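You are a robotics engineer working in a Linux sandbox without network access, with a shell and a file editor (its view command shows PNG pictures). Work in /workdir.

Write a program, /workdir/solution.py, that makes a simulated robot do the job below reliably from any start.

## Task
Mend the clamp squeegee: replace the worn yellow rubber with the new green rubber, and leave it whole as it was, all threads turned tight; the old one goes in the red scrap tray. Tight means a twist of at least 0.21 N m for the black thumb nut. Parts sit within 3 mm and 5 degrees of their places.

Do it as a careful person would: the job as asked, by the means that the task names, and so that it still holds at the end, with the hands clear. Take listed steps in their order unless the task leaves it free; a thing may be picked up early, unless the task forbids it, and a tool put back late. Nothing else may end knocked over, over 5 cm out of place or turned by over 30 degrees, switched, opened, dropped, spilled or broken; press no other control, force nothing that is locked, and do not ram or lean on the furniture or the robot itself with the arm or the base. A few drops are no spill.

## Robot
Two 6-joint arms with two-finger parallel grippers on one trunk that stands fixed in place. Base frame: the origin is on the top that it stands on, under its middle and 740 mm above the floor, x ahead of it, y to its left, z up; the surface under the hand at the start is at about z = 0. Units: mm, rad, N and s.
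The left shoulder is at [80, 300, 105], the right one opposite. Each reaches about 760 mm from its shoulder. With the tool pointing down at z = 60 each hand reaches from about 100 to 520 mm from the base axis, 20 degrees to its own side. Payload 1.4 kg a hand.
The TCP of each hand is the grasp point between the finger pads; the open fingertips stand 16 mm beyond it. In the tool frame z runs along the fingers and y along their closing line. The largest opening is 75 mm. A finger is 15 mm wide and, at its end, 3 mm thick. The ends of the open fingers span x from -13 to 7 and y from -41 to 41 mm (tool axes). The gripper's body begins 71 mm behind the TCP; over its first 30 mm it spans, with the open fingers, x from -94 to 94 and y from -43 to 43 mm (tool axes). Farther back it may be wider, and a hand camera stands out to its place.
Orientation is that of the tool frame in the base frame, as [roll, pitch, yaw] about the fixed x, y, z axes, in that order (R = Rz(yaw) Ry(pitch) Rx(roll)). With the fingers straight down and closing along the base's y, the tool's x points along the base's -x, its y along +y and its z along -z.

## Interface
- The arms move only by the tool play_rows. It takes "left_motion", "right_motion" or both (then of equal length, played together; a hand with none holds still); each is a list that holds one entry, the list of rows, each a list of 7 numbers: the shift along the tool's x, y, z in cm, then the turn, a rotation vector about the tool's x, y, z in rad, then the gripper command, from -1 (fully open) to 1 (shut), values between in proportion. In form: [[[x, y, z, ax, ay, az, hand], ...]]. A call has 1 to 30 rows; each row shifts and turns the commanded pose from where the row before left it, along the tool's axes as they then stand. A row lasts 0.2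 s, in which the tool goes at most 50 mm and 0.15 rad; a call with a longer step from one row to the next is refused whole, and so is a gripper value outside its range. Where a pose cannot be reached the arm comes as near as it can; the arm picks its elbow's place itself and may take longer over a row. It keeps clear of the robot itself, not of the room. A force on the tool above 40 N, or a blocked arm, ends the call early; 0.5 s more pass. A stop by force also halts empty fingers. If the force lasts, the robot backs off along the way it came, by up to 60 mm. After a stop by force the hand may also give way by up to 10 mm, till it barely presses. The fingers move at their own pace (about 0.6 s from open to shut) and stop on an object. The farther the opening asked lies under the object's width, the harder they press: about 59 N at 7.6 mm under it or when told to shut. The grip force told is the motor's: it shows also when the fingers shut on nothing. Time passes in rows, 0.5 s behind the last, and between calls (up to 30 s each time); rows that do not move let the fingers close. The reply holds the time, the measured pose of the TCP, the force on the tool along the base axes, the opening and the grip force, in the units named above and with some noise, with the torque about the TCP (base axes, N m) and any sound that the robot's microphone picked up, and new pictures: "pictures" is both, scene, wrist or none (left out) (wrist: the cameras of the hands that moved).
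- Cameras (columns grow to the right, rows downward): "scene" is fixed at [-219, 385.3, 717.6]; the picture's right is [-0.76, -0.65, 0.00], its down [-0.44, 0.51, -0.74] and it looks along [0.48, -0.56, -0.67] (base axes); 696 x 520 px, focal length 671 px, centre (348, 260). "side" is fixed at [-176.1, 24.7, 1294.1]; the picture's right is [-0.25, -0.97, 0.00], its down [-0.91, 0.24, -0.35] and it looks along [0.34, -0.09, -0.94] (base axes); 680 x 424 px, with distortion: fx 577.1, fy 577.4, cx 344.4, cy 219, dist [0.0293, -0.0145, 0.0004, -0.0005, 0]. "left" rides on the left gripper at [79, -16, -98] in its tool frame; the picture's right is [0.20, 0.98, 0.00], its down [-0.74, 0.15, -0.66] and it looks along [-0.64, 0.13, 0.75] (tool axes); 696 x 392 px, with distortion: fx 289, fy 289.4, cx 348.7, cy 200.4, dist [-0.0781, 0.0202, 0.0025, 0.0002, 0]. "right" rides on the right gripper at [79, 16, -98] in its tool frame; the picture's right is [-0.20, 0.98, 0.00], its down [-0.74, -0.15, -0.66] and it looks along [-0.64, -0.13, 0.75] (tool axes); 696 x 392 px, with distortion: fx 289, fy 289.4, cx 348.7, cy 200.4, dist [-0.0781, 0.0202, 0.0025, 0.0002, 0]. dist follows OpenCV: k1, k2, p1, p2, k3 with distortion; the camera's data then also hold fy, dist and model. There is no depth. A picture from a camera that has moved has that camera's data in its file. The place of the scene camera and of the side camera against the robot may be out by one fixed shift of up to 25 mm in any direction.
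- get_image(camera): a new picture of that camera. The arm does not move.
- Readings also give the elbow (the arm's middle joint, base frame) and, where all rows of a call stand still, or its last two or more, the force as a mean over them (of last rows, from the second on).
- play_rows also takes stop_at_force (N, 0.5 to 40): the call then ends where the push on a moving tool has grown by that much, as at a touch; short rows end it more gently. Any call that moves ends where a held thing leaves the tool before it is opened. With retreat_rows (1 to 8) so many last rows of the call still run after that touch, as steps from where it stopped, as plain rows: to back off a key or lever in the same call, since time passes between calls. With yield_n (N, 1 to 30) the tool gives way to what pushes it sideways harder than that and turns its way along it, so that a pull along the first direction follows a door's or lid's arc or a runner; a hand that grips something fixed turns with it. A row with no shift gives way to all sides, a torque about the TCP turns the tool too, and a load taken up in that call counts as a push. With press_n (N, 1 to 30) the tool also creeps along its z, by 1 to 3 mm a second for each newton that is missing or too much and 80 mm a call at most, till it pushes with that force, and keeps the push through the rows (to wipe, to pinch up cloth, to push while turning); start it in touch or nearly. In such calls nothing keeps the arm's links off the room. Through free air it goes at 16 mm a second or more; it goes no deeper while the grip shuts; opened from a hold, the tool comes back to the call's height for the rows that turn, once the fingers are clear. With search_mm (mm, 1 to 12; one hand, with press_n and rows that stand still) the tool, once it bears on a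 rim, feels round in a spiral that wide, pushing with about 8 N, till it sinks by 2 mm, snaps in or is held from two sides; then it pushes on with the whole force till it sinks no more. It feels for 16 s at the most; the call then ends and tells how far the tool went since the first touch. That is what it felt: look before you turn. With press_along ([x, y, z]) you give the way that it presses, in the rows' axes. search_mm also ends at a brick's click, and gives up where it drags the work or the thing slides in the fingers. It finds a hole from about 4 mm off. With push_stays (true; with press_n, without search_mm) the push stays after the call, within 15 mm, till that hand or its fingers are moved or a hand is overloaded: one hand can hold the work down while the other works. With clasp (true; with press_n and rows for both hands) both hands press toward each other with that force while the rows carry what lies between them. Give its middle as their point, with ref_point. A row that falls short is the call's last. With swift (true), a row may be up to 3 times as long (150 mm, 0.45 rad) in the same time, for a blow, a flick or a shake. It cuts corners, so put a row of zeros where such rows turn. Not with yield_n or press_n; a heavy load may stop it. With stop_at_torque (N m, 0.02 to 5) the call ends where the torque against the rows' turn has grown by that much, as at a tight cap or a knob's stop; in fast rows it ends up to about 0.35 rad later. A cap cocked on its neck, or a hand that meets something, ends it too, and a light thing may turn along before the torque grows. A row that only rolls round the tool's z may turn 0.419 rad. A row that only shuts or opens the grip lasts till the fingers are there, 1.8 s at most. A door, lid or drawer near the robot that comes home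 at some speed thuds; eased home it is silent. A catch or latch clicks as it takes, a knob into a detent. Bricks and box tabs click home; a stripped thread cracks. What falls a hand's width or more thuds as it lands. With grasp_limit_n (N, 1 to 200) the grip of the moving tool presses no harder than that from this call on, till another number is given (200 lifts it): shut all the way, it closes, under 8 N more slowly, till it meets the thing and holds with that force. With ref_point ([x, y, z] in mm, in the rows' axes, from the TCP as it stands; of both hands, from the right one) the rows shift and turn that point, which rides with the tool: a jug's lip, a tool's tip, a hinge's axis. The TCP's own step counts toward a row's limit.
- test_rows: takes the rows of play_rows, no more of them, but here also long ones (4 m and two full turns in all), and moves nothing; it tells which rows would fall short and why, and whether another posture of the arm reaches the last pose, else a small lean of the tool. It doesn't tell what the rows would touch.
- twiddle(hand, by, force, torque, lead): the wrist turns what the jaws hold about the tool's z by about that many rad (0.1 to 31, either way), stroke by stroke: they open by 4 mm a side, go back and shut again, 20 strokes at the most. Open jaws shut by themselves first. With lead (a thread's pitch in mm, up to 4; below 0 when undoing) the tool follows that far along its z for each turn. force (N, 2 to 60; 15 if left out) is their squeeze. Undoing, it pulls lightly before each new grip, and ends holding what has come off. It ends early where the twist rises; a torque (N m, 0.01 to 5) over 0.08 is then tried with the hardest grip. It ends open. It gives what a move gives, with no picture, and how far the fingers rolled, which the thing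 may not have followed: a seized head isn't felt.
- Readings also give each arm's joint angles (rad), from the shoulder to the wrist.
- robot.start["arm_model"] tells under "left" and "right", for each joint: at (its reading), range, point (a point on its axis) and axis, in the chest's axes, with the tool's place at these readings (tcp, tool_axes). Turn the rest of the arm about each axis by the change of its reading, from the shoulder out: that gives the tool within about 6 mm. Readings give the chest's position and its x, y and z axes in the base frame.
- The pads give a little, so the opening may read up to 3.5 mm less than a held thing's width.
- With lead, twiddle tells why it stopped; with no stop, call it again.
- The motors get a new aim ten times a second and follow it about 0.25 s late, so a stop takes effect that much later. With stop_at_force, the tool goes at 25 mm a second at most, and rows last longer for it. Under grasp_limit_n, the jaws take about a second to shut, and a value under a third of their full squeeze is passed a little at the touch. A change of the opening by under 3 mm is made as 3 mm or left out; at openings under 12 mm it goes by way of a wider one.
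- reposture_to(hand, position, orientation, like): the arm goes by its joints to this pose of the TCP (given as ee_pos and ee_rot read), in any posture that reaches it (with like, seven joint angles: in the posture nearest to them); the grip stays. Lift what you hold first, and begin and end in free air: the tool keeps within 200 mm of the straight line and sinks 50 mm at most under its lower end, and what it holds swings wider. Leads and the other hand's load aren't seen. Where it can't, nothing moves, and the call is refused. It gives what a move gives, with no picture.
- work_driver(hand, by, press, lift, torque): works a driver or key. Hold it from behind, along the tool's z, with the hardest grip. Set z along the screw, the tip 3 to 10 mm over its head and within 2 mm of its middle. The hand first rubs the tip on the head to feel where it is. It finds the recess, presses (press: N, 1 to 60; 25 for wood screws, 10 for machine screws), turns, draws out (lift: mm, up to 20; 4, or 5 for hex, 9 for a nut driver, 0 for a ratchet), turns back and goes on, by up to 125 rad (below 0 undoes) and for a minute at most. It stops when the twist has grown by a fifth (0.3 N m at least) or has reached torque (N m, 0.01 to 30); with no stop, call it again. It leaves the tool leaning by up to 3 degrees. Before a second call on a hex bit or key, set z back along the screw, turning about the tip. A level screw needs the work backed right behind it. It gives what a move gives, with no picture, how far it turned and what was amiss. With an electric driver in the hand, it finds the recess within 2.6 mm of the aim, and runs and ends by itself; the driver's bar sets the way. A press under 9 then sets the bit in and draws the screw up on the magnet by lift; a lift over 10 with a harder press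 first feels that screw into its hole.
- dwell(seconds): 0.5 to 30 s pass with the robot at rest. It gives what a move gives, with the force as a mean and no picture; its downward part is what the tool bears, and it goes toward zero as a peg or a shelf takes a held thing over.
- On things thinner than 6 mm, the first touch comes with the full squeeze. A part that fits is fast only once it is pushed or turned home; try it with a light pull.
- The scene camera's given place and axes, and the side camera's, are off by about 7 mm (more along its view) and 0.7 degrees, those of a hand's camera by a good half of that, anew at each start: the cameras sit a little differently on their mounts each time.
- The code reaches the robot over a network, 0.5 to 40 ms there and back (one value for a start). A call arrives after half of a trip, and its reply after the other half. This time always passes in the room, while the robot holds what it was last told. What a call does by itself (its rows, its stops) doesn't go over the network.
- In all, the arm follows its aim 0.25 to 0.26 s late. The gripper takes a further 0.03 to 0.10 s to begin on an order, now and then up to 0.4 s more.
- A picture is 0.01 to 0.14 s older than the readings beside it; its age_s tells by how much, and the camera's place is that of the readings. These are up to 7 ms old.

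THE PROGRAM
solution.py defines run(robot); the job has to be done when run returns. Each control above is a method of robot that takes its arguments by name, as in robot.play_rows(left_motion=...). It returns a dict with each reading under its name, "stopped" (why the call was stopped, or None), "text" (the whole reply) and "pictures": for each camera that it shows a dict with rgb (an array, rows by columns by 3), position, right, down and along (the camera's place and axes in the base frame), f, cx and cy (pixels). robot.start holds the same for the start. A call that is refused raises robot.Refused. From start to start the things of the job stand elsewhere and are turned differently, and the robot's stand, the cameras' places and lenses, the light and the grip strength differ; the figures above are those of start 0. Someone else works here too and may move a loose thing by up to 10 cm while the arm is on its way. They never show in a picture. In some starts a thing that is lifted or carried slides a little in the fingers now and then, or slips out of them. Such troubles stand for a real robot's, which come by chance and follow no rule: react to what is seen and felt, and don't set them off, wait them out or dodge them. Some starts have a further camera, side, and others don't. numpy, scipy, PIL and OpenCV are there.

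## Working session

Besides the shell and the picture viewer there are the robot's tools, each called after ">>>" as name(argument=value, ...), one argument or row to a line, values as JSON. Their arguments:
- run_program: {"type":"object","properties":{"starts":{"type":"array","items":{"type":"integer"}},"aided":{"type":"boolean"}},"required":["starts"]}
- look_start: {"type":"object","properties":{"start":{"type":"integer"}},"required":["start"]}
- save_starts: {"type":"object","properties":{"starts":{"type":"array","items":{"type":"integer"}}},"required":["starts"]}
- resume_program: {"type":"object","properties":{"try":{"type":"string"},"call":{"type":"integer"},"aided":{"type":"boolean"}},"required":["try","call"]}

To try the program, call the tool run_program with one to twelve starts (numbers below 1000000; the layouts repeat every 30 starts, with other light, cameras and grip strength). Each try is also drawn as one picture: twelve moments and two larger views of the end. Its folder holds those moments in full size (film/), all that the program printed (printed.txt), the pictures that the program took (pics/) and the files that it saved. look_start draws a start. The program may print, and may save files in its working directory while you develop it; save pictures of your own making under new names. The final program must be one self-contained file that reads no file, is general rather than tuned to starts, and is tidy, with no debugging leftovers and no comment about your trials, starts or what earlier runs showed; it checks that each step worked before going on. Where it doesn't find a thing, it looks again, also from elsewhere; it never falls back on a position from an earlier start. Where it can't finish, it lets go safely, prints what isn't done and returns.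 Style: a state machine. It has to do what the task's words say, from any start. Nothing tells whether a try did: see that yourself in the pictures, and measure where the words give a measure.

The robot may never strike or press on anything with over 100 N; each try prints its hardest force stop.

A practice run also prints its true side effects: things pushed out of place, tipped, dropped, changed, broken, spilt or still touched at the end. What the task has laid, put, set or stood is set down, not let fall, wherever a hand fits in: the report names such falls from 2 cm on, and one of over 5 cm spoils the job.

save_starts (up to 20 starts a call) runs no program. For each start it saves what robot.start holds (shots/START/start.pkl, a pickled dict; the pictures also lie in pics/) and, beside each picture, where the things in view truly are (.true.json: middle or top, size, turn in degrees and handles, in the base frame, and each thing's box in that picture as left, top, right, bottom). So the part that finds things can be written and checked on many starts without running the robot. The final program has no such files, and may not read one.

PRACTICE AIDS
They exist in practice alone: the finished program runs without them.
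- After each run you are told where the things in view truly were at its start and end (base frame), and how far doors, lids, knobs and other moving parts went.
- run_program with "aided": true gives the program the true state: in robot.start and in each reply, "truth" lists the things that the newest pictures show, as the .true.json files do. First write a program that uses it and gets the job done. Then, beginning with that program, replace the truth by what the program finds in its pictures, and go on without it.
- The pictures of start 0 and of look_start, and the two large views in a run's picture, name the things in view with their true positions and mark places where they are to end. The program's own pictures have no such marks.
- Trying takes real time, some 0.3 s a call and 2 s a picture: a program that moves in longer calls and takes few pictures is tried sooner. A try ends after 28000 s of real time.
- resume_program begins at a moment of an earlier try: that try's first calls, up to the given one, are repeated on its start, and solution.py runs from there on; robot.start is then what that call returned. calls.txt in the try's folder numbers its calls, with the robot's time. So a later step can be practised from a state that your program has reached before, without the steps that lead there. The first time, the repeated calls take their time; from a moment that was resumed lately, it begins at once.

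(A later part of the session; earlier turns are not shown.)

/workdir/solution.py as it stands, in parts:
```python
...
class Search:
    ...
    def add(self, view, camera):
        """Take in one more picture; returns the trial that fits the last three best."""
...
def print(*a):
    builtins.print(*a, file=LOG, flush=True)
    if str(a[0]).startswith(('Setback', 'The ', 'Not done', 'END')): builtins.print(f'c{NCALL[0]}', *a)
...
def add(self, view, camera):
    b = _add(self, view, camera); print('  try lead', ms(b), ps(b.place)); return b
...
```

>>> run_program(
  starts=[145,175,205,235,265,295,325,355],
  aided=true,
)

```text
start 145: the program ran to its end; ended at 964 s after 497 calls; force stops 0; side effects: none; picture: runs/044_start145/film.png
truly, at the start (base frame, mm): new green rubber middle [210.0, 34.0, 22.0], turned 40.0 degrees; clamp bar middle [433.0, -203.0, 32.0], turned -50.0 degrees; black thumb nut middle [394.0, -157.0, 46.0], turned -50.0 degrees; black thumb nut middle [471.0, -250.0, 46.0], turned -50.0 degrees; worn yellow rubber middle [425.0, -210.0, 21.0], turned -50.0 degrees; red scrap tray top [590.0, -424.0, 13.0], turned 40.0 degrees; squeegee board middle [417.0, -216.0, 9.0], turned -50.0 degrees; squeegee handle middle [462.0, -180.0, 28.0], turned -50.0 degrees; red scrap tray middle [590.0, -424.0, 20.0], turned 40.0 degrees; squeegee leaflet middle [594.0, -2.0, 133.0], turned -52.0 degrees
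truly, at the end (base frame, mm): new green rubber middle [426.0, -209.0, 21.0], turned -51.0 degrees; clamp bar middle [434.0, -204.0, 32.0], turned -51.0 degrees; black thumb nut middle [395.0, -157.0, 46.0], turned 40.0 degrees; black thumb nut middle [471.0, -250.0, 46.0], turned 39.0 degrees; worn yellow rubber middle [596.0, -428.0, 18.0], turned -139.0 degrees; red scrap tray top [590.0, -424.0, 13.0], turned 40.0 degrees; squeegee board middle [417.0, -216.0, 9.0], turned -50.0 degrees; squeegee handle middle [462.0, -180.0, 28.0], turned -51.0 degrees; red scrap tray middle [590.0, -424.0, 20.0], turned 40.0 degrees; squeegee leaflet middle [594.0, -2.0, 133.0], turned -52.0 degrees
c156 The forced drop of clamp bar (-35.9 -94.2 36.0 | -0.1 0.6 41.1)
c158 Setback (lift off the clamp bar): forced drop
c227 The forced drop of new rubber (-25.9 243.4 30.0 | 0.6 0.0 62.1)
c229 Setback (put the new rubber on the studs): forced drop
c415 The left nut is tight at 0.40 N m.
c482 The right nut is tight at 0.48 N m.
c497 The squeegee is mended.
c497 END DONE {'REMOVE_BAR': 1, 'FIT_NEW': 1}

start 175: the program ran to its end; ended at 969 s after 506 calls; force stops 0; side effects: none; picture: runs/044_start175/film.png
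truly, at the start (base frame, mm): new green rubber middle [210.0, 34.0, 22.0], turned 40.0 degrees; clamp bar middle [433.0, -203.0, 32.0], turned -50.0 degrees; black thumb nut middle [394.0, -157.0, 46.0], turned -50.0 degrees; black thumb nut middle [471.0, -250.0, 46.0], turned -50.0 degrees; worn yellow rubber middle [425.0, -210.0, 21.0], turned -50.0 degrees; red scrap tray top [590.0, -424.0, 13.0], turned 40.0 degrees; squeegee board middle [417.0, -216.0, 9.0], turned -50.0 degrees; squeegee handle middle [462.0, -180.0, 28.0], turned -50.0 degrees; red scrap tray middle [590.0, -424.0, 20.0], turned 40.0 degrees; squeegee leaflet middle [594.0, -2.0, 133.0], turned -52.0 degrees
truly, at the end (base frame, mm): new green rubber middle [424.0, -210.0, 21.0], turned -51.0 degrees; clamp bar middle [433.0, -204.0, 32.0], turned -50.0 degrees; black thumb nut middle [394.0, -157.0, 46.0], turned 34.0 degrees; black thumb nut middle [470.0, -250.0, 46.0], turned -66.0 degrees; worn yellow rubber middle [595.0, -426.0, 18.0], turned -138.0 degrees; red scrap tray top [590.0, -424.0, 13.0], turned 40.0 degrees; squeegee board middle [417.0, -216.0, 9.0], turned -50.0 degrees; squeegee handle middle [461.0, -179.0, 28.0], turned -51.0 degrees; red scrap tray middle [590.0, -424.0, 20.0], turned 40.0 degrees; squeegee leaflet middle [594.0, -2.0, 133.0], turned -52.0 degrees
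c155 The forced drop of clamp bar (-46.5 -125.9 36.6 | -0.5 -0.2 56.1)
c157 Setback (lift off the clamp bar): forced drop
c201 The forced drop of worn rubber (3.1 -79.0 55.4 | -0.3 0.4 -27.8)
c203 Setback (lay the worn rubber in the scrap tray): forced drop
c430 The left nut is tight at 0.36 N m.
c491 The right nut is tight at 0.38 N m.
c506 The squeegee is mended.
c506 END DONE {'REMOVE_BAR': 1, 'SCRAP_OLD': 1}

start 205: the program ran to its end; ended at 1019 s after 517 calls; force stops 0; side effects: none; picture: runs/044_start205/film.png
truly, at the start (base frame, mm): new green rubber middle [210.0, 34.0, 22.0], turned 40.0 degrees; clamp bar middle [433.0, -203.0, 32.0], turned -50.0 degrees; black thumb nut middle [394.0, -157.0, 46.0], turned -50.0 degrees; black thumb nut middle [471.0, -250.0, 46.0], turned -50.0 degrees; worn yellow rubber middle [425.0, -210.0, 21.0], turned -50.0 degrees; red scrap tray top [590.0, -424.0, 13.0], turned 40.0 degrees; squeegee board middle [417.0, -216.0, 9.0], turned -50.0 degrees; squeegee handle middle [462.0, -180.0, 28.0], turned -50.0 degrees; red scrap tray middle [590.0, -424.0, 20.0], turned 40.0 degrees; squeegee leaflet middle [594.0, -2.0, 133.0], turned -52.0 degrees
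truly, at the end (base frame, mm): new green rubber middle [426.0, -209.0, 21.0], turned -51.0 degrees; clamp bar middle [433.0, -203.0, 32.0], turned -51.0 degrees; black thumb nut middle [395.0, -157.0, 46.0], turned 38.0 degrees; black thumb nut middle [470.0, -250.0, 46.0], turned 33.0 degrees; worn yellow rubber middle [594.0, -425.0, 18.0], turned -139.0 degrees; red scrap tray top [590.0, -424.0, 13.0], turned 40.0 degrees; squeegee board middle [417.0, -216.0, 9.0], turned -50.0 degrees; squeegee handle middle [462.0, -180.0, 28.0], turned -51.0 degrees; red scrap tray middle [590.0, -424.0, 20.0], turned 40.0 degrees; squeegee leaflet middle [594.0, -2.0, 133.0], turned -52.0 degrees
c161 The forced drop of clamp bar (-13.5 -36.0 57.5 | -0.2 0.6 15.2)
c163 Setback (lift off the clamp bar): forced drop
c217 The forced drop of worn rubber (1.8 -125.5 53.8 | -0.4 0.6 -43.0)
c219 Setback (lay the worn rubber in the scrap tray): forced drop
c437 The left nut is tight at 0.37 N m.
c502 The right nut is tight at 0.35 N m.
c517 The squeegee is mended.
c517 END DONE {'REMOVE_BAR': 1, 'SCRAP_OLD': 1}

start 235: the program ran to its end; ended at 1018 s after 515 calls; force stops 0; side effects: none; picture: runs/044_start235/film.png
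truly, at the start (base frame, mm): new green rubber middle [210.0, 34.0, 22.0], turned 40.0 degrees; clamp bar middle [433.0, -203.0, 32.0], turned -50.0 degrees; black thumb nut middle [394.0, -157.0, 46.0], turned -50.0 degrees; black thumb nut middle [471.0, -250.0, 46.0], turned -50.0 degrees; worn yellow rubber middle [425.0, -210.0, 21.0], turned -50.0 degrees; red scrap tray top [590.0, -424.0, 13.0], turned 40.0 degrees; squeegee board middle [417.0, -216.0, 9.0], turned -50.0 degrees; squeegee handle middle [462.0, -180.0, 28.0], turned -50.0 degrees; red scrap tray middle [590.0, -424.0, 20.0], turned 40.0 degrees; squeegee leaflet middle [594.0, -2.0, 133.0], turned -52.0 degrees
truly, at the end (base frame, mm): new green rubber middle [424.0, -211.0, 21.0], turned -51.0 degrees; clamp bar middle [432.0, -204.0, 32.0], turned -51.0 degrees; black thumb nut middle [394.0, -157.0, 46.0], turned 37.0 degrees; black thumb nut middle [470.0, -250.0, 46.0], turned -91.0 degrees; worn yellow rubber middle [595.0, -427.0, 18.0], turned -139.0 degrees; red scrap tray top [590.0, -424.0, 13.0], turned 40.0 degrees; squeegee board middle [417.0, -216.0, 9.0], turned -50.0 degrees; squeegee handle middle [461.0, -180.0, 28.0], turned -51.0 degrees; red scrap tray middle [590.0, -424.0, 20.0], turned 40.0 degrees; squeegee leaflet middle [594.0, -2.0, 133.0], turned -52.0 degrees
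c158 The forced drop of clamp bar (-30.1 -79.4 45.7 | -0.5 0.6 33.7)
c160 Setback (lift off the clamp bar): forced drop
c266 The forced drop of clamp bar (-45.3 16.6 32.4 | 0.1 0.5 6.8)
c268 Setback (put the clamp bar back): forced drop
c427 The left nut is tight at 0.36 N m.
c500 The right nut is tight at 0.36 N m.
c515 The squeegee is mended.
c515 END DONE {'REMOVE_BAR': 1, 'FIT_BAR': 1}

start 265: the program ran to its end; ended at 986 s after 519 calls; force stops 0; side effects: none; picture: runs/044_start265/film.png
truly, at the start (base frame, mm): new green rubber middle [210.0, 34.0, 22.0], turned 40.0 degrees; clamp bar middle [433.0, -203.0, 32.0], turned -50.0 degrees; black thumb nut middle [394.0, -157.0, 46.0], turned -50.0 degrees; black thumb nut middle [471.0, -250.0, 46.0], turned -50.0 degrees; worn yellow rubber middle [425.0, -210.0, 21.0], turned -50.0 degrees; red scrap tray top [590.0, -424.0, 13.0], turned 40.0 degrees; squeegee board middle [417.0, -216.0, 9.0], turned -50.0 degrees; squeegee handle middle [462.0, -180.0, 28.0], turned -50.0 degrees; red scrap tray middle [590.0, -424.0, 20.0], turned 40.0 degrees; squeegee leaflet middle [594.0, -2.0, 133.0], turned -52.0 degrees
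truly, at the end (base frame, mm): new green rubber middle [426.0, -209.0, 21.0], turned -51.0 degrees; clamp bar middle [434.0, -203.0, 32.0], turned -51.0 degrees; black thumb nut middle [395.0, -157.0, 46.0], turned 36.0 degrees; black thumb nut middle [471.0, -250.0, 46.0], turned 40.0 degrees; worn yellow rubber middle [598.0, -429.0, 18.0], turned -139.0 degrees; red scrap tray top [590.0, -424.0, 13.0], turned 40.0 degrees; squeegee board middle [417.0, -216.0, 9.0], turned -50.0 degrees; squeegee handle middle [462.0, -180.0, 28.0], turned -51.0 degrees; red scrap tray middle [590.0, -424.0, 20.0], turned 40.0 degrees; squeegee leaflet middle [594.0, -2.0, 133.0], turned -52.0 degrees
c161 The forced drop of clamp bar (-6.8 -19.1 56.6 | -0.3 0.6 7.1)
c163 Setback (lift off the clamp bar): forced drop
c208 The forced drop of worn rubber (-9.8 -215.7 37.5 | -0.7 0.0 -70.5)
c210 Setback (lay the worn rubber in the scrap tray): forced drop
c435 The left nut is tight at 0.39 N m.
c504 The right nut is tight at 0.41 N m.
c519 The squeegee is mended.
c519 END DONE {'REMOVE_BAR': 1, 'SCRAP_OLD': 1}

start 295: the program ran to its end; ended at 1026 s after 531 calls; force stops 0; side effects: none; picture: runs/044_start295/film.png
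truly, at the start (base frame, mm): new green rubber middle [210.0, 34.0, 22.0], turned 40.0 degrees; clamp bar middle [433.0, -203.0, 32.0], turned -50.0 degrees; black thumb nut middle [394.0, -157.0, 46.0], turned -50.0 degrees; black thumb nut middle [471.0, -250.0, 46.0], turned -50.0 degrees; worn yellow rubber middle [425.0, -210.0, 21.0], turned -50.0 degrees; red scrap tray top [590.0, -424.0, 13.0], turned 40.0 degrees; squeegee board middle [417.0, -216.0, 9.0], turned -50.0 degrees; squeegee handle middle [462.0, -180.0, 28.0], turned -50.0 degrees; red scrap tray middle [590.0, -424.0, 20.0], turned 40.0 degrees; squeegee leaflet middle [594.0, -2.0, 133.0], turned -52.0 degrees
truly, at the end (base frame, mm): new green rubber middle [425.0, -210.0, 21.0], turned -51.0 degrees; clamp bar middle [433.0, -203.0, 32.0], turned -51.0 degrees; black thumb nut middle [394.0, -156.0, 46.0], turned 32.0 degrees; black thumb nut middle [470.0, -249.0, 46.0], turned 30.0 degrees; worn yellow rubber middle [592.0, -425.0, 18.0], turned -138.0 degrees; red scrap tray top [590.0, -424.0, 13.0], turned 40.0 degrees; squeegee board middle [417.0, -216.0, 9.0], turned -50.0 degrees; squeegee handle middle [461.0, -179.0, 28.0], turned -51.0 degrees; red scrap tray middle [590.0, -424.0, 20.0], turned 40.0 degrees; squeegee leaflet middle [594.0, -2.0, 133.0], turned -52.0 degrees
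c182 The forced drop of worn rubber (2.9 -79.3 54.8 | -0.4 0.2 -27.5)
c184 Setback (lay the worn rubber in the scrap tray): forced drop
c210 The forced drop of worn rubber (2.4 -92.5 75.6 | 11.8 -1.6 -34.5)
c212 Setback (lay the worn rubber in the scrap tray): forced drop
c243 Setback (lay the worn rubber in the scrap tray): the worn rubber does not come to rest
c449 The left nut is tight at 0.40 N m.
c516 The right nut is tight at 0.39 N m.
c531 The squeegee is mended.
c531 END DONE {'SCRAP_OLD': 3}

start 325: the program ran to its end; ended at 962 s after 484 calls; force stops 0; side effects: none; picture: runs/044_start325/film.png
truly, at the start (base frame, mm): new green rubber middle [210.0, 34.0, 22.0], turned 40.0 degrees; clamp bar middle [433.0, -203.0, 32.0], turned -50.0 degrees; black thumb nut middle [394.0, -157.0, 46.0], turned -50.0 degrees; black thumb nut middle [471.0, -250.0, 46.0], turned -50.0 degrees; worn yellow rubber middle [425.0, -210.0, 21.0], turned -50.0 degrees; red scrap tray top [590.0, -424.0, 13.0], turned 40.0 degrees; squeegee board middle [417.0, -216.0, 9.0], turned -50.0 degrees; squeegee handle middle [462.0, -180.0, 28.0], turned -50.0 degrees; red scrap tray middle [590.0, -424.0, 20.0], turned 40.0 degrees; squeegee leaflet middle [594.0, -2.0, 133.0], turned -52.0 degrees
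truly, at the end (base frame, mm): new green rubber middle [425.0, -211.0, 21.0], turned -51.0 degrees; clamp bar middle [433.0, -205.0, 32.0], turned -51.0 degrees; black thumb nut middle [395.0, -157.0, 46.0], turned 40.0 degrees; black thumb nut middle [470.0, -250.0, 46.0], turned 26.0 degrees; worn yellow rubber middle [581.0, -415.0, 18.0], turned -137.0 degrees; red scrap tray top [590.0, -424.0, 13.0], turned 40.0 degrees; squeegee board middle [417.0, -216.0, 9.0], turned -50.0 degrees; squeegee handle middle [462.0, -180.0, 28.0], turned -51.0 degrees; red scrap tray middle [590.0, -424.0, 20.0], turned 40.0 degrees; squeegee leaflet middle [594.0, -2.0, 133.0], turned -52.0 degrees
c156 Setback (lift off the clamp bar): the right arm stopped in row 11 (right hand): the held thing left the tool; the commanded pose is now the measured one
c200 The forced drop of worn rubber (-21.8 -267.6 39.0 | 0.2 -1.4 -86.6)
c202 Setback (lay the worn rubber in the scrap tray): forced drop
c229 The forced drop of new rubber (-27.8 189.3 40.3 | -0.2 -0.1 46.3)
c231 Setback (put the new rubber on the studs): forced drop
c402 The left nut is tight at 0.35 N m.
c469 The right nut is tight at 0.35 N m.
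c484 The squeegee is mended.
c484 END DONE {'REMOVE_BAR': 1, 'SCRAP_OLD': 1, 'FIT_NEW': 1}

start 355: the program ran to its end; ended at 1086 s after 526 calls; force stops 0; side effects: none; picture: runs/044_start355/film.png
truly, at the start (base frame, mm): new green rubber middle [210.0, 34.0, 22.0], turned 40.0 degrees; clamp bar middle [433.0, -203.0, 32.0], turned -50.0 degrees; black thumb nut middle [394.0, -157.0, 46.0], turned -50.0 degrees; black thumb nut middle [471.0, -250.0, 46.0], turned -50.0 degrees; worn yellow rubber middle [425.0, -210.0, 21.0], turned -50.0 degrees; red scrap tray top [590.0, -424.0, 13.0], turned 40.0 degrees; squeegee board middle [417.0, -216.0, 9.0], turned -50.0 degrees; squeegee handle middle [462.0, -180.0, 28.0], turned -50.0 degrees; red scrap tray middle [590.0, -424.0, 20.0], turned 40.0 degrees; squeegee leaflet middle [594.0, -2.0, 133.0], turned -52.0 degrees
truly, at the end (base frame, mm): new green rubber middle [427.0, -210.0, 21.0], turned -50.0 degrees; clamp bar middle [435.0, -204.0, 32.0], turned -50.0 degrees; black thumb nut middle [395.0, -157.0, 46.0], turned 31.0 degrees; black thumb nut middle [472.0, -250.0, 46.0], turned 15.0 degrees; worn yellow rubber middle [597.0, -426.0, 18.0], turned -139.0 degrees; red scrap tray top [590.0, -424.0, 13.0], turned 40.0 degrees; squeegee board middle [417.0, -216.0, 9.0], turned -50.0 degrees; squeegee handle middle [463.0, -180.0, 28.0], turned -50.0 degrees; red scrap tray middle [590.0, -424.0, 20.0], turned 40.0 degrees; squeegee leaflet middle [594.0, -2.0, 133.0], turned -52.0 degrees
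c162 The forced drop of clamp bar (-36.6 -102.3 33.9 | -0.3 0.2 44.8)
c164 Setback (lift off the clamp bar): forced drop
c210 The forced drop of worn rubber (2.1 -102.2 55.9 | -0.3 0.1 -35.2)
c212 Setback (lay the worn rubber in the scrap tray): forced drop
c235 Setback (lay the worn rubber in the scrap tray): the worn rubber is not where it was
c440 The left nut is tight at 0.38 N m.
c508 The right nut is tight at 0.37 N m.
c526 The squeegee is mended.
c526 END DONE {'REMOVE_BAR': 1, 'SCRAP_OLD': 2}
```

```bash
cd /workdir/runs && for s in 175 235 205; do echo "=== $s"; awk '/===== START_RIGHT_NUT/,/===== START_LEFT_NUT/' 044_start$s/log.txt | grep -E '^ +T|turn_nut|comes_off|start_nut' | sed -E 's/(new |clam|worn|red |sque)\([^)]*\)//g' | cut -c1-170 | tail -11; echo ...; awk '/===== TIGHTEN_RIGHT_NUT/,/===== INSPECT/' 044_start$s/log.txt | grep -E '^ +T|turn_nut' | sed -E 's/(new |clam|worn|red |sque)\([^)]*\)//g; s/ d \([^)]*\)//' | cut -c1-150 | tail -17; done
```

```text
=== 175
628 c340 r start_nut/align (-1.1 -66.6 70.2 | 0.1 -5.0 61.7) d (0.4 -1.8 -0.5 | -0.2 0.1 -0.0) F [1.1 0.1 0. ] Mz -0.02 w 26.6 59.6  
     T   blac(-74 14 17 y10 t0) blac(-0 -64 58 y104 t3)   
631 c341 r start_nut/align (-3.3 -67.2 70.5 | 0.5 -6.2 62.0) d (-0.9 -0.1 -0.1 | 0.1 -0.0 0.3) F [-0.8 -0.2 -0.6] Mz 0.02 w 26.6 59.9  
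     T   blac(-74 14 17 y10 t0) blac(-2 -65 59 y104 t2)   
633 c342 r start_nut (-3.4 -67.5 65.3 | 0.3 -6.7 61.9) d (-0.4 -0.0 4.6 | -0.5 0.2 0.2) F [ 0.5 -0.3  6.5] Mz 0.04 w 26.6 60.4  
638 c343 r start_nut/turn_nut (3.0 -57.6 63.0 | 0.9 -7.4 -127.5) d (0.5 -0.1 2.8 | 0.1 -0.4 -0.1) F [2.4 0.9 2.2] Mz 0.04 w 26.2 59.8  
     T   blac(-74 14 17 y10 t0) blac(-0 -61 52 y-83 t0)   
639 c344 r start_nut/comes_off (1.9 -56.2 64.9 | 0.1 -7.6 -127.3) d (0.1 -1.4 -6.4 | -0.7 -0.5 -0.0) F [-1.4  0.9 -7. ] Mz 0.0 w 26.2 60.5  
640 c345 r start_nut/comes_off (1.7 -56.5 63.4 | 0.6 -7.4 -127.4) d (1.2 -1.3 0.0 | -0.2 -0.3 -0.2) F [1.7 0.5 1.6] Mz -0.02 w 26.2 60.0  
642 c346 r start_nut/release (2.0 -56.6 63.4 | 0.6 -7.3 -127.5) d (1.0 -1.0 0.0 | -0.3 -0.2 -0.3) F [0.4 0.3 0.4] Mz 0.0 w 42.2 0.1  
     T   blac(-74 14 17 y10 t0) blac(-3 -61 52 y-83 t0)   
...
854 c448 r tighten_nut/turn_nut (1.2 -56.5 58.5 | -0.2 0.0 -126.8) F [-0.5 -0.1  0.1] Mz 0.07 w 26.2 59.4  
862 c452 r tighten_nut/turn_nut (1.0 -56.7 58.8 | -0.0 -0.4 -127.2) F [ 2.3 -0.2  0.2] Mz 0.0 w 26.8 60.0  
870 c456 r tighten_nut/turn_nut (0.6 -56.7 58.7 | 0.2 -0.4 -127.5) F [2.9 0.  0.6] Mz 0.0 w 27.0 60.3  
     T   blac(0 60 46 y84 t0) blac(-2 -60 49 y51 t0)   
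878 c460 r tighten_nut/turn_nut (0.3 -57.5 58.9 | -0.1 -0.8 -127.2) F [ 2.7 -0.3  0.6] Mz -0.03 w 26.4 60.0  
889 c464 r tighten_nut/turn_nut (0.3 -57.4 58.5 | 0.1 -0.8 -127.2) F [ 3.6 -0.3  1. ] Mz -0.02 w 26.8 60.0  
899 c468 r tighten_nut/turn_nut (0.4 -57.2 58.5 | 0.0 -0.9 -127.2) F [2.6 0.3 1.2] Mz 0.03 w 27.0 59.9  
     T   blac(-0 60 46 y84 t0) blac(-2 -60 47 y199 t0)   
910 c472 r tighten_nut/turn_nut (-0.2 -57.9 56.9 | 0.2 -0.8 -127.5) F [ 3.6 -0.3  0.5] Mz 0.01 w 26.2 59.8  
920 c476 r tighten_nut/turn_nut (0.4 -57.4 57.0 | -0.0 -0.7 -127.1) F [1.  0.3 0.5] Mz -0.02 w 26.8 60.0  
930 c480 r tighten_nut/turn_nut (-0.3 -57.7 56.6 | -0.0 -0.9 -122.1) F [1.  0.3 0.1] Mz -0.03 w 27.0 60.5 STOP stopped in row 24 (right hand): the tor
     T   blac(-0 60 46 y84 t0) blac(-2 -60 46 y-5 t0)   
     T   blac(-0 60 46 y84 t0) blac(-2 -60 46 y-5 t0)   
947 c488 r wrench/turn_nut (-3.8 -59.6 55.4 | 0.4 0.4 5.5) F [-3.8 -1.1 -0.2] Mz 0.18 w 26.2 59.4  
948 c489 r wrench/turn_nut (-3.8 -59.3 55.2 | 0.2 0.3 2.8) F [-1.4 -1.6 -0.1] Mz 0.32 w 26.2 60.4  
949 c490 r wrench/turn_nut (-3.8 -59.3 55.1 | 0.2 0.4 -0.2) F [-0.6 -0.9  0. ] Mz 0.38 w 26.2 59.8  
950 c491 r wrench/turn_nut (-3.9 -59.2 54.9 | 0.1 0.2 -3.3) F [-0.9 -0.4  0.4] Mz 0.41 w 26.2 59.8  
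=== 235
634 c330 r start_nut/align (-2.7 -65.5 67.2 | -0.1 -2.8 61.3) d (0.8 -0.3 -3.0 | 0.1 0.2 -0.1) F [1.7 0.7 0.3] Mz 0.0 w 26.5 60.1  
     T   blac(-73 14 17 y6 t0) blac(-3 -63 55 y104 t6)   
638 c331 r start_nut/align (-3.8 -66.3 70.0 | 0.1 -3.5 61.4) d (-0.3 0.3 -0.1 | 0.3 0.0 -0.1) F [-1.1  1.  -0.4] Mz 0.02 w 26.2 59.8  
     T   blac(-73 14 17 y6 t0) blac(-3 -64 58 y104 t5)   
640 c332 r start_nut (-3.3 -66.7 66.1 | -0.4 -3.9 61.5) d (-0.0 -0.1 6.2 | -0.3 0.2 0.0) F [1.2 0.1 5.2] Mz 0.06 w 26.2 59.9  
644 c333 r start_nut/turn_nut (1.1 -59.8 63.7 | 0.0 -4.3 -127.6) d (0.8 -0.3 4.2 | 0.1 -0.2 -0.0) F [2.6 1.  3.4] Mz 0.01 w 26.2 59.5  
     T   blac(-73 14 17 y6 t0) blac(-1 -62 52 y-84 t0)   
646 c334 r start_nut/comes_off (1.9 -57.4 65.3 | -0.8 -4.5 -127.7) d (-0.3 -0.5 -6.7 | -0.6 -0.4 -0.2) F [-1.5  0.2 -5.7] Mz 0.0 w 26.2 60.0  
647 c335 r start_nut/comes_off (1.9 -58.0 64.2 | -0.5 -4.4 -127.7) d (0.6 -0.2 0.2 | -0.3 -0.3 -0.3) F [ 0.6 -0.3 -0.3] Mz -0.02 w 26.2 60.1  
648 c336 r start_nut/release (1.8 -57.9 64.1 | -0.5 -4.4 -127.7) d (0.6 -0.3 0.1 | -0.3 -0.3 -0.3) F [-0.  -0.1  0. ] Mz 0.0 w 42.2 0.1  
     T   blac(-73 14 17 y6 t0) blac(-2 -61 52 y-84 t0)   
...
927 c466 r tighten_nut/turn_nut (0.8 -57.0 57.4 | 0.2 -0.0 -127.7) F [2.4 0.4 0.6] Mz -0.05 w 26.5 60.3  
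935 c470 r tighten_nut/turn_nut (0.8 -57.3 56.2 | 0.1 -0.1 -127.3) F [2.7 0.4 1.2] Mz 0.04 w 26.8 59.8  
     T   blac(-0 60 46 y87 t0) blac(-2 -60 48 y202 t0)   
946 c474 r tighten_nut/turn_nut (0.6 -58.2 56.1 | 0.2 -0.3 -127.7) F [3.6 0.2 0.7] Mz 0.04 w 26.5 60.4  
956 c478 r tighten_nut/turn_nut (0.4 -57.8 55.3 | -0.1 -0.7 -127.6) F [ 2.3 -0.4  0.8] Mz 0.03 w 26.2 59.9  
     T   blac(-0 60 46 y87 t0) blac(-2 -60 46 y183 t0)   
     T   blac(-0 60 46 y87 t0) blac(-2 -60 46 y183 t0)   
973 c484 r tighten_nut/turn_nut (1.4 -57.1 56.0 | 0.0 -0.0 -127.1) F [1.8 0.3 1.4] Mz 0.01 w 26.8 60.3  
     T   blac(-0 60 46 y87 t0) blac(-2 -60 46 y-5 t0)   
979 c488 r tighten_nut/turn_nut (-3.0 -62.1 55.3 | 0.1 0.3 39.9) F [1.3 0.  1.5] Mz -0.05 w 26.5 59.9 STOP stopped in row 5 (right hand): the torque g
     T   blac(-0 60 46 y87 t0) blac(-2 -60 46 y-28 t0)   
     T   blac(-0 60 46 y87 t0) blac(-2 -60 46 y-28 t0)   
995 c496 r wrench/turn_nut (-3.5 -59.3 56.0 | 0.4 0.1 5.8) F [-2.8  0.1 -0. ] Mz 0.34 w 26.8 59.7  
996 c497 r wrench/turn_nut (-4.0 -58.7 55.9 | 0.3 0.0 3.0) F [-0.3 -0.6  0.4] Mz 0.34 w 26.8 60.0  
997 c498 r wrench/turn_nut (-4.0 -58.6 56.0 | 0.2 0.1 0.2) F [-1.2 -1.1  0.3] Mz 0.4 w 26.8 60.2  
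998 c499 r wrench/turn_nut (-4.0 -58.2 55.9 | 0.2 0.4 -4.4) F [-1.8 -0.2  0.5] Mz 0.27 w 26.8 59.3  
1000 c500 r wrench/turn_nut (-4.0 -58.1 56.0 | 0.2 0.2 -6.4) F [-1.1 -0.6  0.5] Mz 0.39 w 26.8 60.1  
=== 205
680 c346 r start_nut/align (-2.8 -64.8 68.0 | -0.0 -1.0 62.0) d (-0.3 0.4 -1.7 | 0.1 -0.1 0.2) F [ 0.8 -0.3  0.8] Mz 0.0 w 26.2 59.8  
     T   blac(-82 14 17 y17 t0) blac(-2 -61 56 y110 t1)   
683 c347 r start_nut/align (-2.6 -64.5 71.0 | -0.2 -0.9 61.8) d (-0.0 0.1 1.3 | -0.0 0.2 0.0) F [ 0.  -0.4 -0.3] Mz 0.02 w 26.2 60.5  
     T   blac(-82 14 17 y17 t0) blac(-2 -61 59 y110 t1)   
686 c348 r start_nut (-2.9 -64.7 63.5 | -0.4 -1.0 61.8) d (-0.5 0.3 3.8 | -0.2 0.1 -0.1) F [-1.9  0.6  3.6] Mz 0.07 w 26.2 60.1  
690 c349 r start_nut/turn_nut (1.3 -58.0 62.8 | 0.1 -1.5 -127.5) d (2.5 -0.5 3.7 | 0.3 -0.4 -0.3) F [ 2.   0.2 -0.2] Mz 0.03 w 26.2 59.8  
     T   blac(-82 14 17 y17 t0) blac(-2 -61 52 y-81 t0)   
692 c350 r start_nut/comes_off (1.7 -56.2 64.6 | -0.8 -1.6 -127.4) d (2.0 -0.9 -6.6 | -0.7 -0.5 -0.3) F [-1.9  1.3 -7. ] Mz 0.01 w 26.2 59.5  
693 c351 r start_nut/comes_off (2.0 -56.7 63.0 | -0.1 -1.5 -127.5) d (2.3 -0.4 -0.2 | 0.0 -0.4 -0.4) F [ 1.1 -0.5  1.5] Mz 0.02 w 26.2 59.8  
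694 c352 r start_nut/release (0.9 -55.5 63.4 | -0.4 -1.5 -127.5) d (2.1 -2.0 0.1 | -0.3 -0.4 -0.4) F [-0.3 -0.2  0. ] Mz 0.02 w 42.2 0.1  
     T   blac(-82 14 17 y17 t0) blac(-2 -61 51 y-81 t0)   
...
923 c465 r tighten_nut/turn_nut (0.8 -57.8 61.1 | -0.0 -0.2 -127.5) F [ 1.6 -0.3  0.9] Mz 0.03 w 26.6 59.9  
     T   blac(0 60 46 y88 t0) blac(-1 -60 49 y53 t0)   
932 c469 r tighten_nut/turn_nut (0.0 -59.0 57.8 | -0.2 0.1 -127.6) F [ 0.8 -0.2  0.2] Mz 0.02 w 26.6 59.9  
940 c473 r tighten_nut/turn_nut (-0.3 -59.0 57.1 | -0.2 -0.3 -127.5) F [ 0.1 -1.2 -0.2] Mz -0.01 w 26.2 59.8  
948 c477 r tighten_nut/turn_nut (-0.3 -59.0 57.2 | -0.1 -0.3 -127.3) F [ 1.2 -0.2  0.5] Mz -0.01 w 26.6 60.2  
     T   blac(0 60 46 y88 t0) blac(-1 -60 47 y206 t0)   
     T   blac(0 60 46 y88 t0) blac(-1 -60 47 y206 t0)   
     T   blac(0 60 46 y88 t0) blac(-1 -60 47 y206 t0)   
965 c483 r tighten_nut/turn_nut (0.8 -58.1 58.1 | -0.2 -0.1 -127.6) F [ 0.7 -0.6  0.7] Mz 0.05 w 26.6 59.6  
976 c487 r tighten_nut/turn_nut (0.5 -58.7 56.2 | -0.3 -0.1 -127.2) F [ 0.8 -0.7 -0. ] Mz 0.03 w 26.2 60.0  
984 c491 r tighten_nut/turn_nut (-3.8 -59.4 58.6 | -0.0 0.1 -32.7) F [0.4 0.3 0.9] Mz -0.07 w 26.6 60.3 STOP stopped in row 13 (right hand): the torqu
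     T   blac(0 60 46 y88 t0) blac(-1 -60 46 y93 t0)   
     T   blac(0 60 46 y88 t0) blac(-1 -60 46 y93 t0)   
998 c499 r wrench/turn_nut (-4.4 -60.3 56.2 | -0.1 0.2 5.9) F [-0.2 -0.6  0.3] Mz 0.23 w 26.6 60.0  
999 c500 r wrench/turn_nut (-4.1 -60.2 56.2 | -0.0 0.5 2.7) F [-1.3 -0.7 -0.2] Mz 0.32 w 26.6 60.2  
1000 c501 r wrench/turn_nut (-4.3 -59.9 56.2 | -0.1 0.2 -1.2) F [-0.6 -0.2  0.5] Mz 0.35 w 26.6 60.1  
1001 c502 r wrench/turn_nut (-4.1 -59.9 56.1 | -0.0 0.5 -3.7) F [-1.3 -0.4  0.1] Mz 0.36 w 26.6 60.1  
```

```bash
cd /workdir/runs && for s in 175 235; do echo "=== $s"; awk '/===== START_RIGHT_NUT/,/===== START_LEFT_NUT/' 044_start$s/log.txt | grep -v TEXT | sed -E 's/(new |worn|red |sque)\([^)]*\)//g; s/blac\(-[78][^)]*\)//; s/ Mz.*//; s/ (B|T|old|n1):[0-9.!]*//g' | cut -c1-235 | head -32; done
```

```text
=== 175
===== START_RIGHT_NUT call 310
561 c319 r pick/travel (-75.3 -44.7 81.6 | -0.2 -0.3 -32.6) d (-1.8 -1.0 1.6 | -0.2 -0.3 -0.0) F [0.2 0.3 0. ]
  #97 (-74.9 -44.4 81.5 | 0.1 -0.3 -32.6) H:0.96 new:0.99 bar:0.99 n0:1.00 s3 
     T  clam(-1 -2 32 y0 t0)  blac(-71 -47 17 y14 t0)   
565 c320 r pick/align (-73.1 -43.7 52.7 | 0.2 0.1 -32.5) d (-0.4 0.8 2.2 | 0.2 0.1 0.1) F [ 0.1 -0.3  0. ]
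  #98 (-73.4 -44.6 52.6 | 0.1 0.1 -32.5) H:0.89 new:0.99 bar:0.95 n0:1.00 s2 
     T  clam(-1 -2 32 y0 t0)  blac(-71 -47 17 y14 t0)   
569 c321 r pick/align (-72.2 -43.9 28.8 | -0.0 0.1 -32.6) d (0.5 1.0 0.3 | -0.0 0.1 -0.1) F [-0.8  1.2 -0.2]
  #99 (-72.7 -44.3 28.5 | -0.0 0.2 -32.7) H:1.00 new:0.80 bar:0.74 n0:1.00 s1 
     T  clam(-1 -2 32 y0 t0)  blac(-71 -47 17 y14 t0)   
570 c322 r pick_to_fit/pick (-72.6 -44.7 28.9 | -0.0 0.1 -32.7) d (0.6 0.2 0.6 | -0.0 -0.1 -0.0) F [-0.1  0.2  0.4]
  #100 (-72.5 -44.5 28.7 | -0.1 0.2 -32.7) H:0.00 new:0.70 bar:1.00 n0:1.00 s1 load(-70.0 -46.4 8.7 | -0.7 0.4 -98.3) in(-0.3 -0.2 -0.5 | -0.5 0.4 -65.6) H(-1.5 0.1 -0.0 | 0.0 -0.0 0.1)
     T  clam(-1 -2 32 y0 t0)  blac(-71 -47 18 y14 t0)   
572 c323 r carry/lift (-72.2 -45.2 37.0 | -0.1 0.0 -32.8) d (1.3 -0.2 0.1 | 0.0 -0.2 -0.1) F [ 0.6 -0.4 -1.5]
  #101 (-71.8 -44.9 36.8 | -0.1 0.0 -32.7) H:0.76 new:0.70 bar:0.73 n0:1.00 s1 load(-69.3 -46.8 16.6 | -1.1 0.5 -98.3) in(-0.3 -0.2 -0.7 | -1.0 0.6 -65.6) H(-1.5 0.1 -0.0 | 0.0 -0.0 0.1)
     T  clam(-1 -2 32 y0 t0)  blac(-71 -47 26 y14 t0)   
575 c324 r carry/carry (-5.2 -56.3 76.6 | 0.0 -1.3 -32.7) d (-1.5 0.8 1.7 | 0.1 -0.1 -0.0) F [-1.4 -0.4 -0.6]
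  #102 (-6.3 -57.7 77.8 | 0.2 -1.5 -32.9) H:0.80 new:0.92 bar:0.70 n0:1.00 s16 load(-3.3 -59.8 57.6 | 0.1 0.4 -98.5) in(-0.3 -0.2 -0.7 | -1.3 0.8 -65.7) H(-0.8 0.3 0.0 | 0.0 -0.0 -0.0)
     T  clam(-1 -2 32 y0 t0)  blac(-5 -61 66 y14 t1)   
579 c325 r start_nut (-0.4 -63.1 69.5 | -0.2 -1.6 61.8) d (0.9 -2.2 -2.7 | 0.0 -0.1 -0.1) F [1.6 0.2 0. ]
582 c326 r start_nut/align (-3.4 -62.7 70.4 | -0.1 -1.5 61.8) d (-0.1 0.6 0.3 | 0.1 0.1 -0.1) F [-0.6 -0.5 -0.1]
  #103 (-2.7 -61.7 70.2 | -0.0 -1.8 62.0) H:0.71 new:0.57 bar:0.87 n0:1.00 s4 load(-0.8 -58.5 49.9 | 0.1 0.1 -3.7) in(-0.3 -0.2 -0.8 | -1.5 0.9 -65.7) H(-0.9 0.3 0.0 | 0.0 -0.0 -0.0)
     T  clam(-1 -2 32 y0 t0)  blac(-2 -60 58 y109 t1)   
585 c327 r start_nut/align (-3.8 -64.4 69.8 | 0.1 -1.5 61.9) d (-1.7 0.0 -0.4 | 0.2 0.2 0.0) F [ 0.4  0.2 -0.6]
  #104 (-3.9 -64.4 69.4 | 0.1 -1.5 61.9) H:0.74 new:0.55 bar:0.79 n0:1.00 s1 load(-2.0 -61.2 49.0 | -0.2 0.4 -3.9) in(-0.3 -0.2 -1.0 | -1.6 0.9 -65.8) H(-0.9 0.2 0.0 | 0.0 -0.0 -0.0)
     T  clam(-1 -2 32 y0 t0)  blac(-4 -62 58 y109 t1)   
589 c328 r start_nut/align (-1.8 -64.0 71.3 | -0.5 -1.8 61.9) d (-0.2 -1.5 1.0 | -0.4 0.0 -0.0) F [0.6 0.1 0.5]
  #105 (-1.6 -63.6 71.5 | -0.5 -1.8 61.9) H:0.66 new:0.50 bar:0.76 n0:1.00 s1 load(0.7 -60.4 51.1 | -0.3 -0.5 -3.9) in(-0.2 -0.3 -1.1 | -1.7 0.7 -65.8) H(-0.9 0.2 0.0 | 0.0 -0.0 -0.0)
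     T  clam(-1 -2 32 y0 t0)  blac(-1 -62 60 y109 t2)   
592 c329 r start_nut/align (-2.7 -63.6 70.8 | -0.2 -1.9 61.8) d (-0.2 -0.5 0.3 | -0.3 -0.0 -0.1) F [ 0.3  0.4 -0.1]
  #106 (-3.2 -64.6 70.8 | -0.2 -1.8 61.7) H:0.71 new:0.60 bar:0.87 n0:1.00 s2 load(-1.0 -61.2 50.3 | -0.2 -0.3 -4.2) in(-0.2 -0.3 -1.1 | -1.8 0.6 -65.8) H(-0.9 0.2 0.0 | 0.0 -0.0 -0.0)
     T  clam(-1 -2 32 y0 t0)  blac(-3 -63 59 y109 t2)   
=== 235
===== START_RIGHT_NUT call 300
568 c309 r pick/travel (-73.9 -44.2 79.1 | -0.1 0.3 -36.4) d (-1.2 -0.4 -0.9 | -0.1 0.3 0.0) F [1.7 0.2 0.3]
  #101 (-72.9 -43.5 78.6 | 0.0 0.3 -36.3) H:0.97 new:0.97 bar:0.98 n0:1.00 s3 
     T  clam(-1 -2 32 y0 t0)  blac(-70 -47 17 y13 t0)   
572 c310 r pick/align (-73.0 -43.4 50.1 | 0.2 0.4 -36.6) d (-0.9 0.7 -0.4 | 0.2 0.4 -0.1) F [-0.1  0.5  0. ]
  #102 (-73.9 -44.2 50.2 | 0.2 0.4 -36.7) H:1.00 new:0.99 bar:0.99 n0:1.00 s3 
     T  clam(-1 -2 32 y0 t0)  blac(-70 -47 17 y13 t0)   
576 c311 r pick/align (-71.4 -45.3 29.1 | -0.1 -0.1 -36.3) d (1.4 0.0 0.6 | -0.1 -0.1 0.2) F [-0.1 -0.3 -0.1]
  #103 (-71.5 -45.4 29.1 | -0.1 -0.1 -36.3) H:0.97 new:1.00 bar:0.99 n0:1.00 s0 
     T  clam(-1 -2 32 y0 t0)  blac(-70 -47 17 y13 t0)   
579 c312 r pick/align (-73.3 -43.5 28.1 | -0.0 0.3 -36.6) d (-1.2 0.3 -0.4 | -0.0 0.3 -0.1) F [ 0.1  0.5 -1.2]
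  #104 (-73.7 -43.7 28.2 | -0.1 0.3 -36.6) H:0.97 new:1.00 bar:0.82 n0:1.00 s1 
     T  clam(-1 -2 32 y0 t0)  blac(-70 -47 17 y13 t0)   
582 c313 r pick/align (-72.5 -43.8 29.3 | 0.1 -0.1 -36.4) d (-0.4 0.6 0.8 | 0.1 -0.1 0.1) F [ 0.4 -0.9 -0.4]
  #105 (-72.2 -43.6 29.3 | 0.1 -0.1 -36.3) H:0.97 new:1.00 bar:0.97 n0:1.00 s1 
     T  clam(-1 -2 32 y0 t0)  blac(-70 -47 17 y13 t0)   
584 c314 r pick_to_fit/pick (-72.1 -43.7 29.3 | 0.2 -0.1 -36.3) d (-0.2 0.4 0.5 | 0.1 -0.0 0.0) F [0.1 0.2 0.2]
  #106 (-72.2 -43.6 29.3 | 0.1 -0.0 -36.3) H:0.97 new:0.70 bar:1.00 n0:1.00 s1 load(-69.2 -46.0 8.9 | -0.4 0.1 -99.4) in(0.3 -0.2 -0.9 | -0.5 -0.0 -63.0) H(-0.2 -0.1 0.0 | 0.0 -0.0 0.1)
     T  clam(-1 -2 32 y0 t0)  blac(-70 -46 17 y12 t0)   
586 c315 r carry/lift (-72.0 -44.2 36.3 | 0.1 0.2 -36.3) d (0.4 0.0 -1.0 | 0.1 0.2 0.0) F [ 0.5  0.2 -1.2]
  #107 (-71.6 -44.0 36.1 | 0.1 0.2 -36.3) H:0.98 new:0.88 bar:0.98 n0:1.00 s1 load(-68.8 -46.4 15.6 | -0.9 0.4 -99.4) in(0.3 -0.2 -1.0 | -0.7 0.2 -63.1) H(-0.2 -0.1 0.0 | 0.0 -0.0 0.1)
     T  clam(-1 -2 32 y0 t0)  blac(-69 -46 24 y12 t0)   
589 c316 r carry/carry (-3.0 -57.3 77.1 | 0.2 -1.1 -33.1) d (0.2 0.6 1.9 | 0.0 -0.4 -0.4) F [-1.7  0.  -0.9]
  #108 (-3.8 -58.3 77.9 | 0.3 -1.3 -33.2) H:0.97 new:0.70 bar:0.70 n0:1.00 s8 load(-0.3 -60.6 57.4 | 0.4 0.0 -96.4) in(0.3 -0.2 -1.0 | -0.9 0.3 -63.2) H(0.3 -0.1 0.0 | 0.0 -0.0 0.1)
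     T  clam(-1 -2 32 y0 t0)  blac(-2 -61 65 y15 t1)   
593 c317 r start_nut (-0.8 -63.4 70.0 | 0.0 -1.1 61.9) d (0.6 -0.6 -2.5 | -0.1 -0.1 0.1) F [1.5 0.4 0.5]
596 c318 r start_nut/align (-1.4 -64.2 71.0 | 0.1 -0.8 61.9) d (-0.3 -0.5 0.6 | 0.0 0.2 0.0) F [ 0.5 -0.2 -0.6]
  #109 (-1.1 -64.5 70.6 | 0.1 -0.9 61.9) H:0.75 new:0.55 bar:0.92 n0:1.00 s2 load(1.0 -61.0 50.1 | -0.2 0.1 -1.3) in(0.2 -0.2 -1.0 | -1.0 0.4 -63.2) H(0.2 -0.3 0.0 | 0.0 -0.0 0.2)
     T  clam(-1 -2 32 y0 t0)  blac(-0 -61 58 y110 t1)   
599 c319 r start_nut/align (-2.1 -64.6 68.6 | 0.2 -1.1 62.0) d (-0.9 -0.1 -1.9 | 0.1 0.0 0.2) F [-0.2  0.7 -1.4]
  #110 (-1.7 -64.2 68.5 | 0.2 -1.0 62.1) H:0.62 new:0.52 bar:0.90 n0:1.00 s1 load(0.4 -60.8 48.0 | -0.1 0.1 -1.1) in(0.2 -0.3 -1.0 | -1.1 0.4 -63.3) H(0.2 -0.4 0.0 | 0.0 -0.0 0.2)
     T  clam(-1 -2 32 y0 t0)  blac(-2 -61 56 y110 t1)   
```

```bash
cd /workdir && ls dev/src && cat dev/src/[a-z]_*.py > solution.py && wc -l solution.py && python3 - <<'E'
import ast,re
src=open('/workdir/solution.py').read()
t=ast.parse(src)
names={}
for n in ast.walk(t):
    if isinstance(n,(ast.FunctionDef,ast.ClassDef)): names.setdefault(n.name,n.lineno)
for n in t.body:
    if isinstance(n,ast.Assign):
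        for tg in n.targets:
            for m in ast.walk(tg):
                if isinstance(m,ast.Name): names.setdefault(m.id,n.lineno)
    if isinstance(n,(ast.Import,ast.ImportFrom)):
        for a in n.names: names.setdefault((a.asname or a.name).split('.')[0],n.lineno)
for k,l in names.items():
    c=len(re.findall(r'\b'+re.escape(k)+r'\b',src))
    if c<2 and not k.startswith('__'): print('unused',k,l)
print('max line',max(len(l) for l in src.splitlines()))
for i,l in enumerate(src.splitlines(),1):
    if len(l)>120: print(i,len(l))
# unused locals
for f in ast.walk(t):
    if isinstance(f,ast.FunctionDef):
        st={};ld=set()
        for m in ast.walk(f):
            if isinstance(m,ast.Name):
                if isinstance(m.ctx,ast.Store): st.setdefault(m.id,m.lineno)
                else: ld.add(m.id)
        for k,l in st.items():
            if k not in ld and not k.startswith('_'): print('unused local',f.name,k,l)
        for a in f.args.args:
            if a.arg not in ld and a.arg!='self': print('unused arg',f.name,a.arg)
E
grep -n -i -E "truth|open\(|pickle|imwrite|trial|start [0-9]|debug|earlier run" solution.py
```

```text
a_geom.py
b_vision.py
c_things.py
d_arm.py
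e_scene.py
f_handling.py
g_job.py
2003 solution.py
max line 128
228 128
394 122
522 121
523 124
585 126
919 121
1152 122
1251 123
1264 123
1344 122
1549 123
1567 124
1783 124
unused arg leeway posture
unused arg showing eye
unused arg showing up
unused arg judge points
unused arg judge kinds
unused arg judge points
unused arg judge kinds
unused arg set_on place
unused arg conform opening
unused arg leeway posture
unused arg showing up
unused arg judge points
unused arg measure change
unused arg measure window
unused arg linearise change
1180:class Trial(Fit):
1216:        """The trial anew, after a shift by a few millimetres to where most of the outline lies on edges."""
1219:        return Trial(self.scene, self.sights, self.thing, guess, self.deviations, NARROW[1:])
1227:def best_first(trials):
1228:    """The trials, best first, with the most promising also tried nudged."""
1229:    ranked = sorted(trials, key=lambda trial: -trial.merit)
1231:        ranked += [trial.nudged() for trial in ranked[:6]]
1232:    return sorted(ranked, key=lambda trial: -trial.merit)
1235:def leading_places(trials):
1236:    places = [trial.place for trial in trials[:30]]
1264:        return best_first(Trial(self.scene, sights, thing, thing.face_up(guess), thing.leeway(guess)) for guess in guesses)
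1267:        """Take in one more picture; returns the trial that fits the last three best."""
1270:        trials = self.fit(self.sights[-1:], [*self.leads, *self.guesses()])
1272:            trials = self.fit(self.sights[-3:], self.leads + leading_places(trials))
1273:        self.leads, self.best = leading_places(trials), trials[0]
1404:            return best_first(Trial(self, sights, thing, guess, leeway) for guess in guesses)[0]
1638:                    trial = Search(self, thing).add(arm.view(), arm.camera())
1639:                    if trial.match > GOOD:
1640:                        trial.accept()
```

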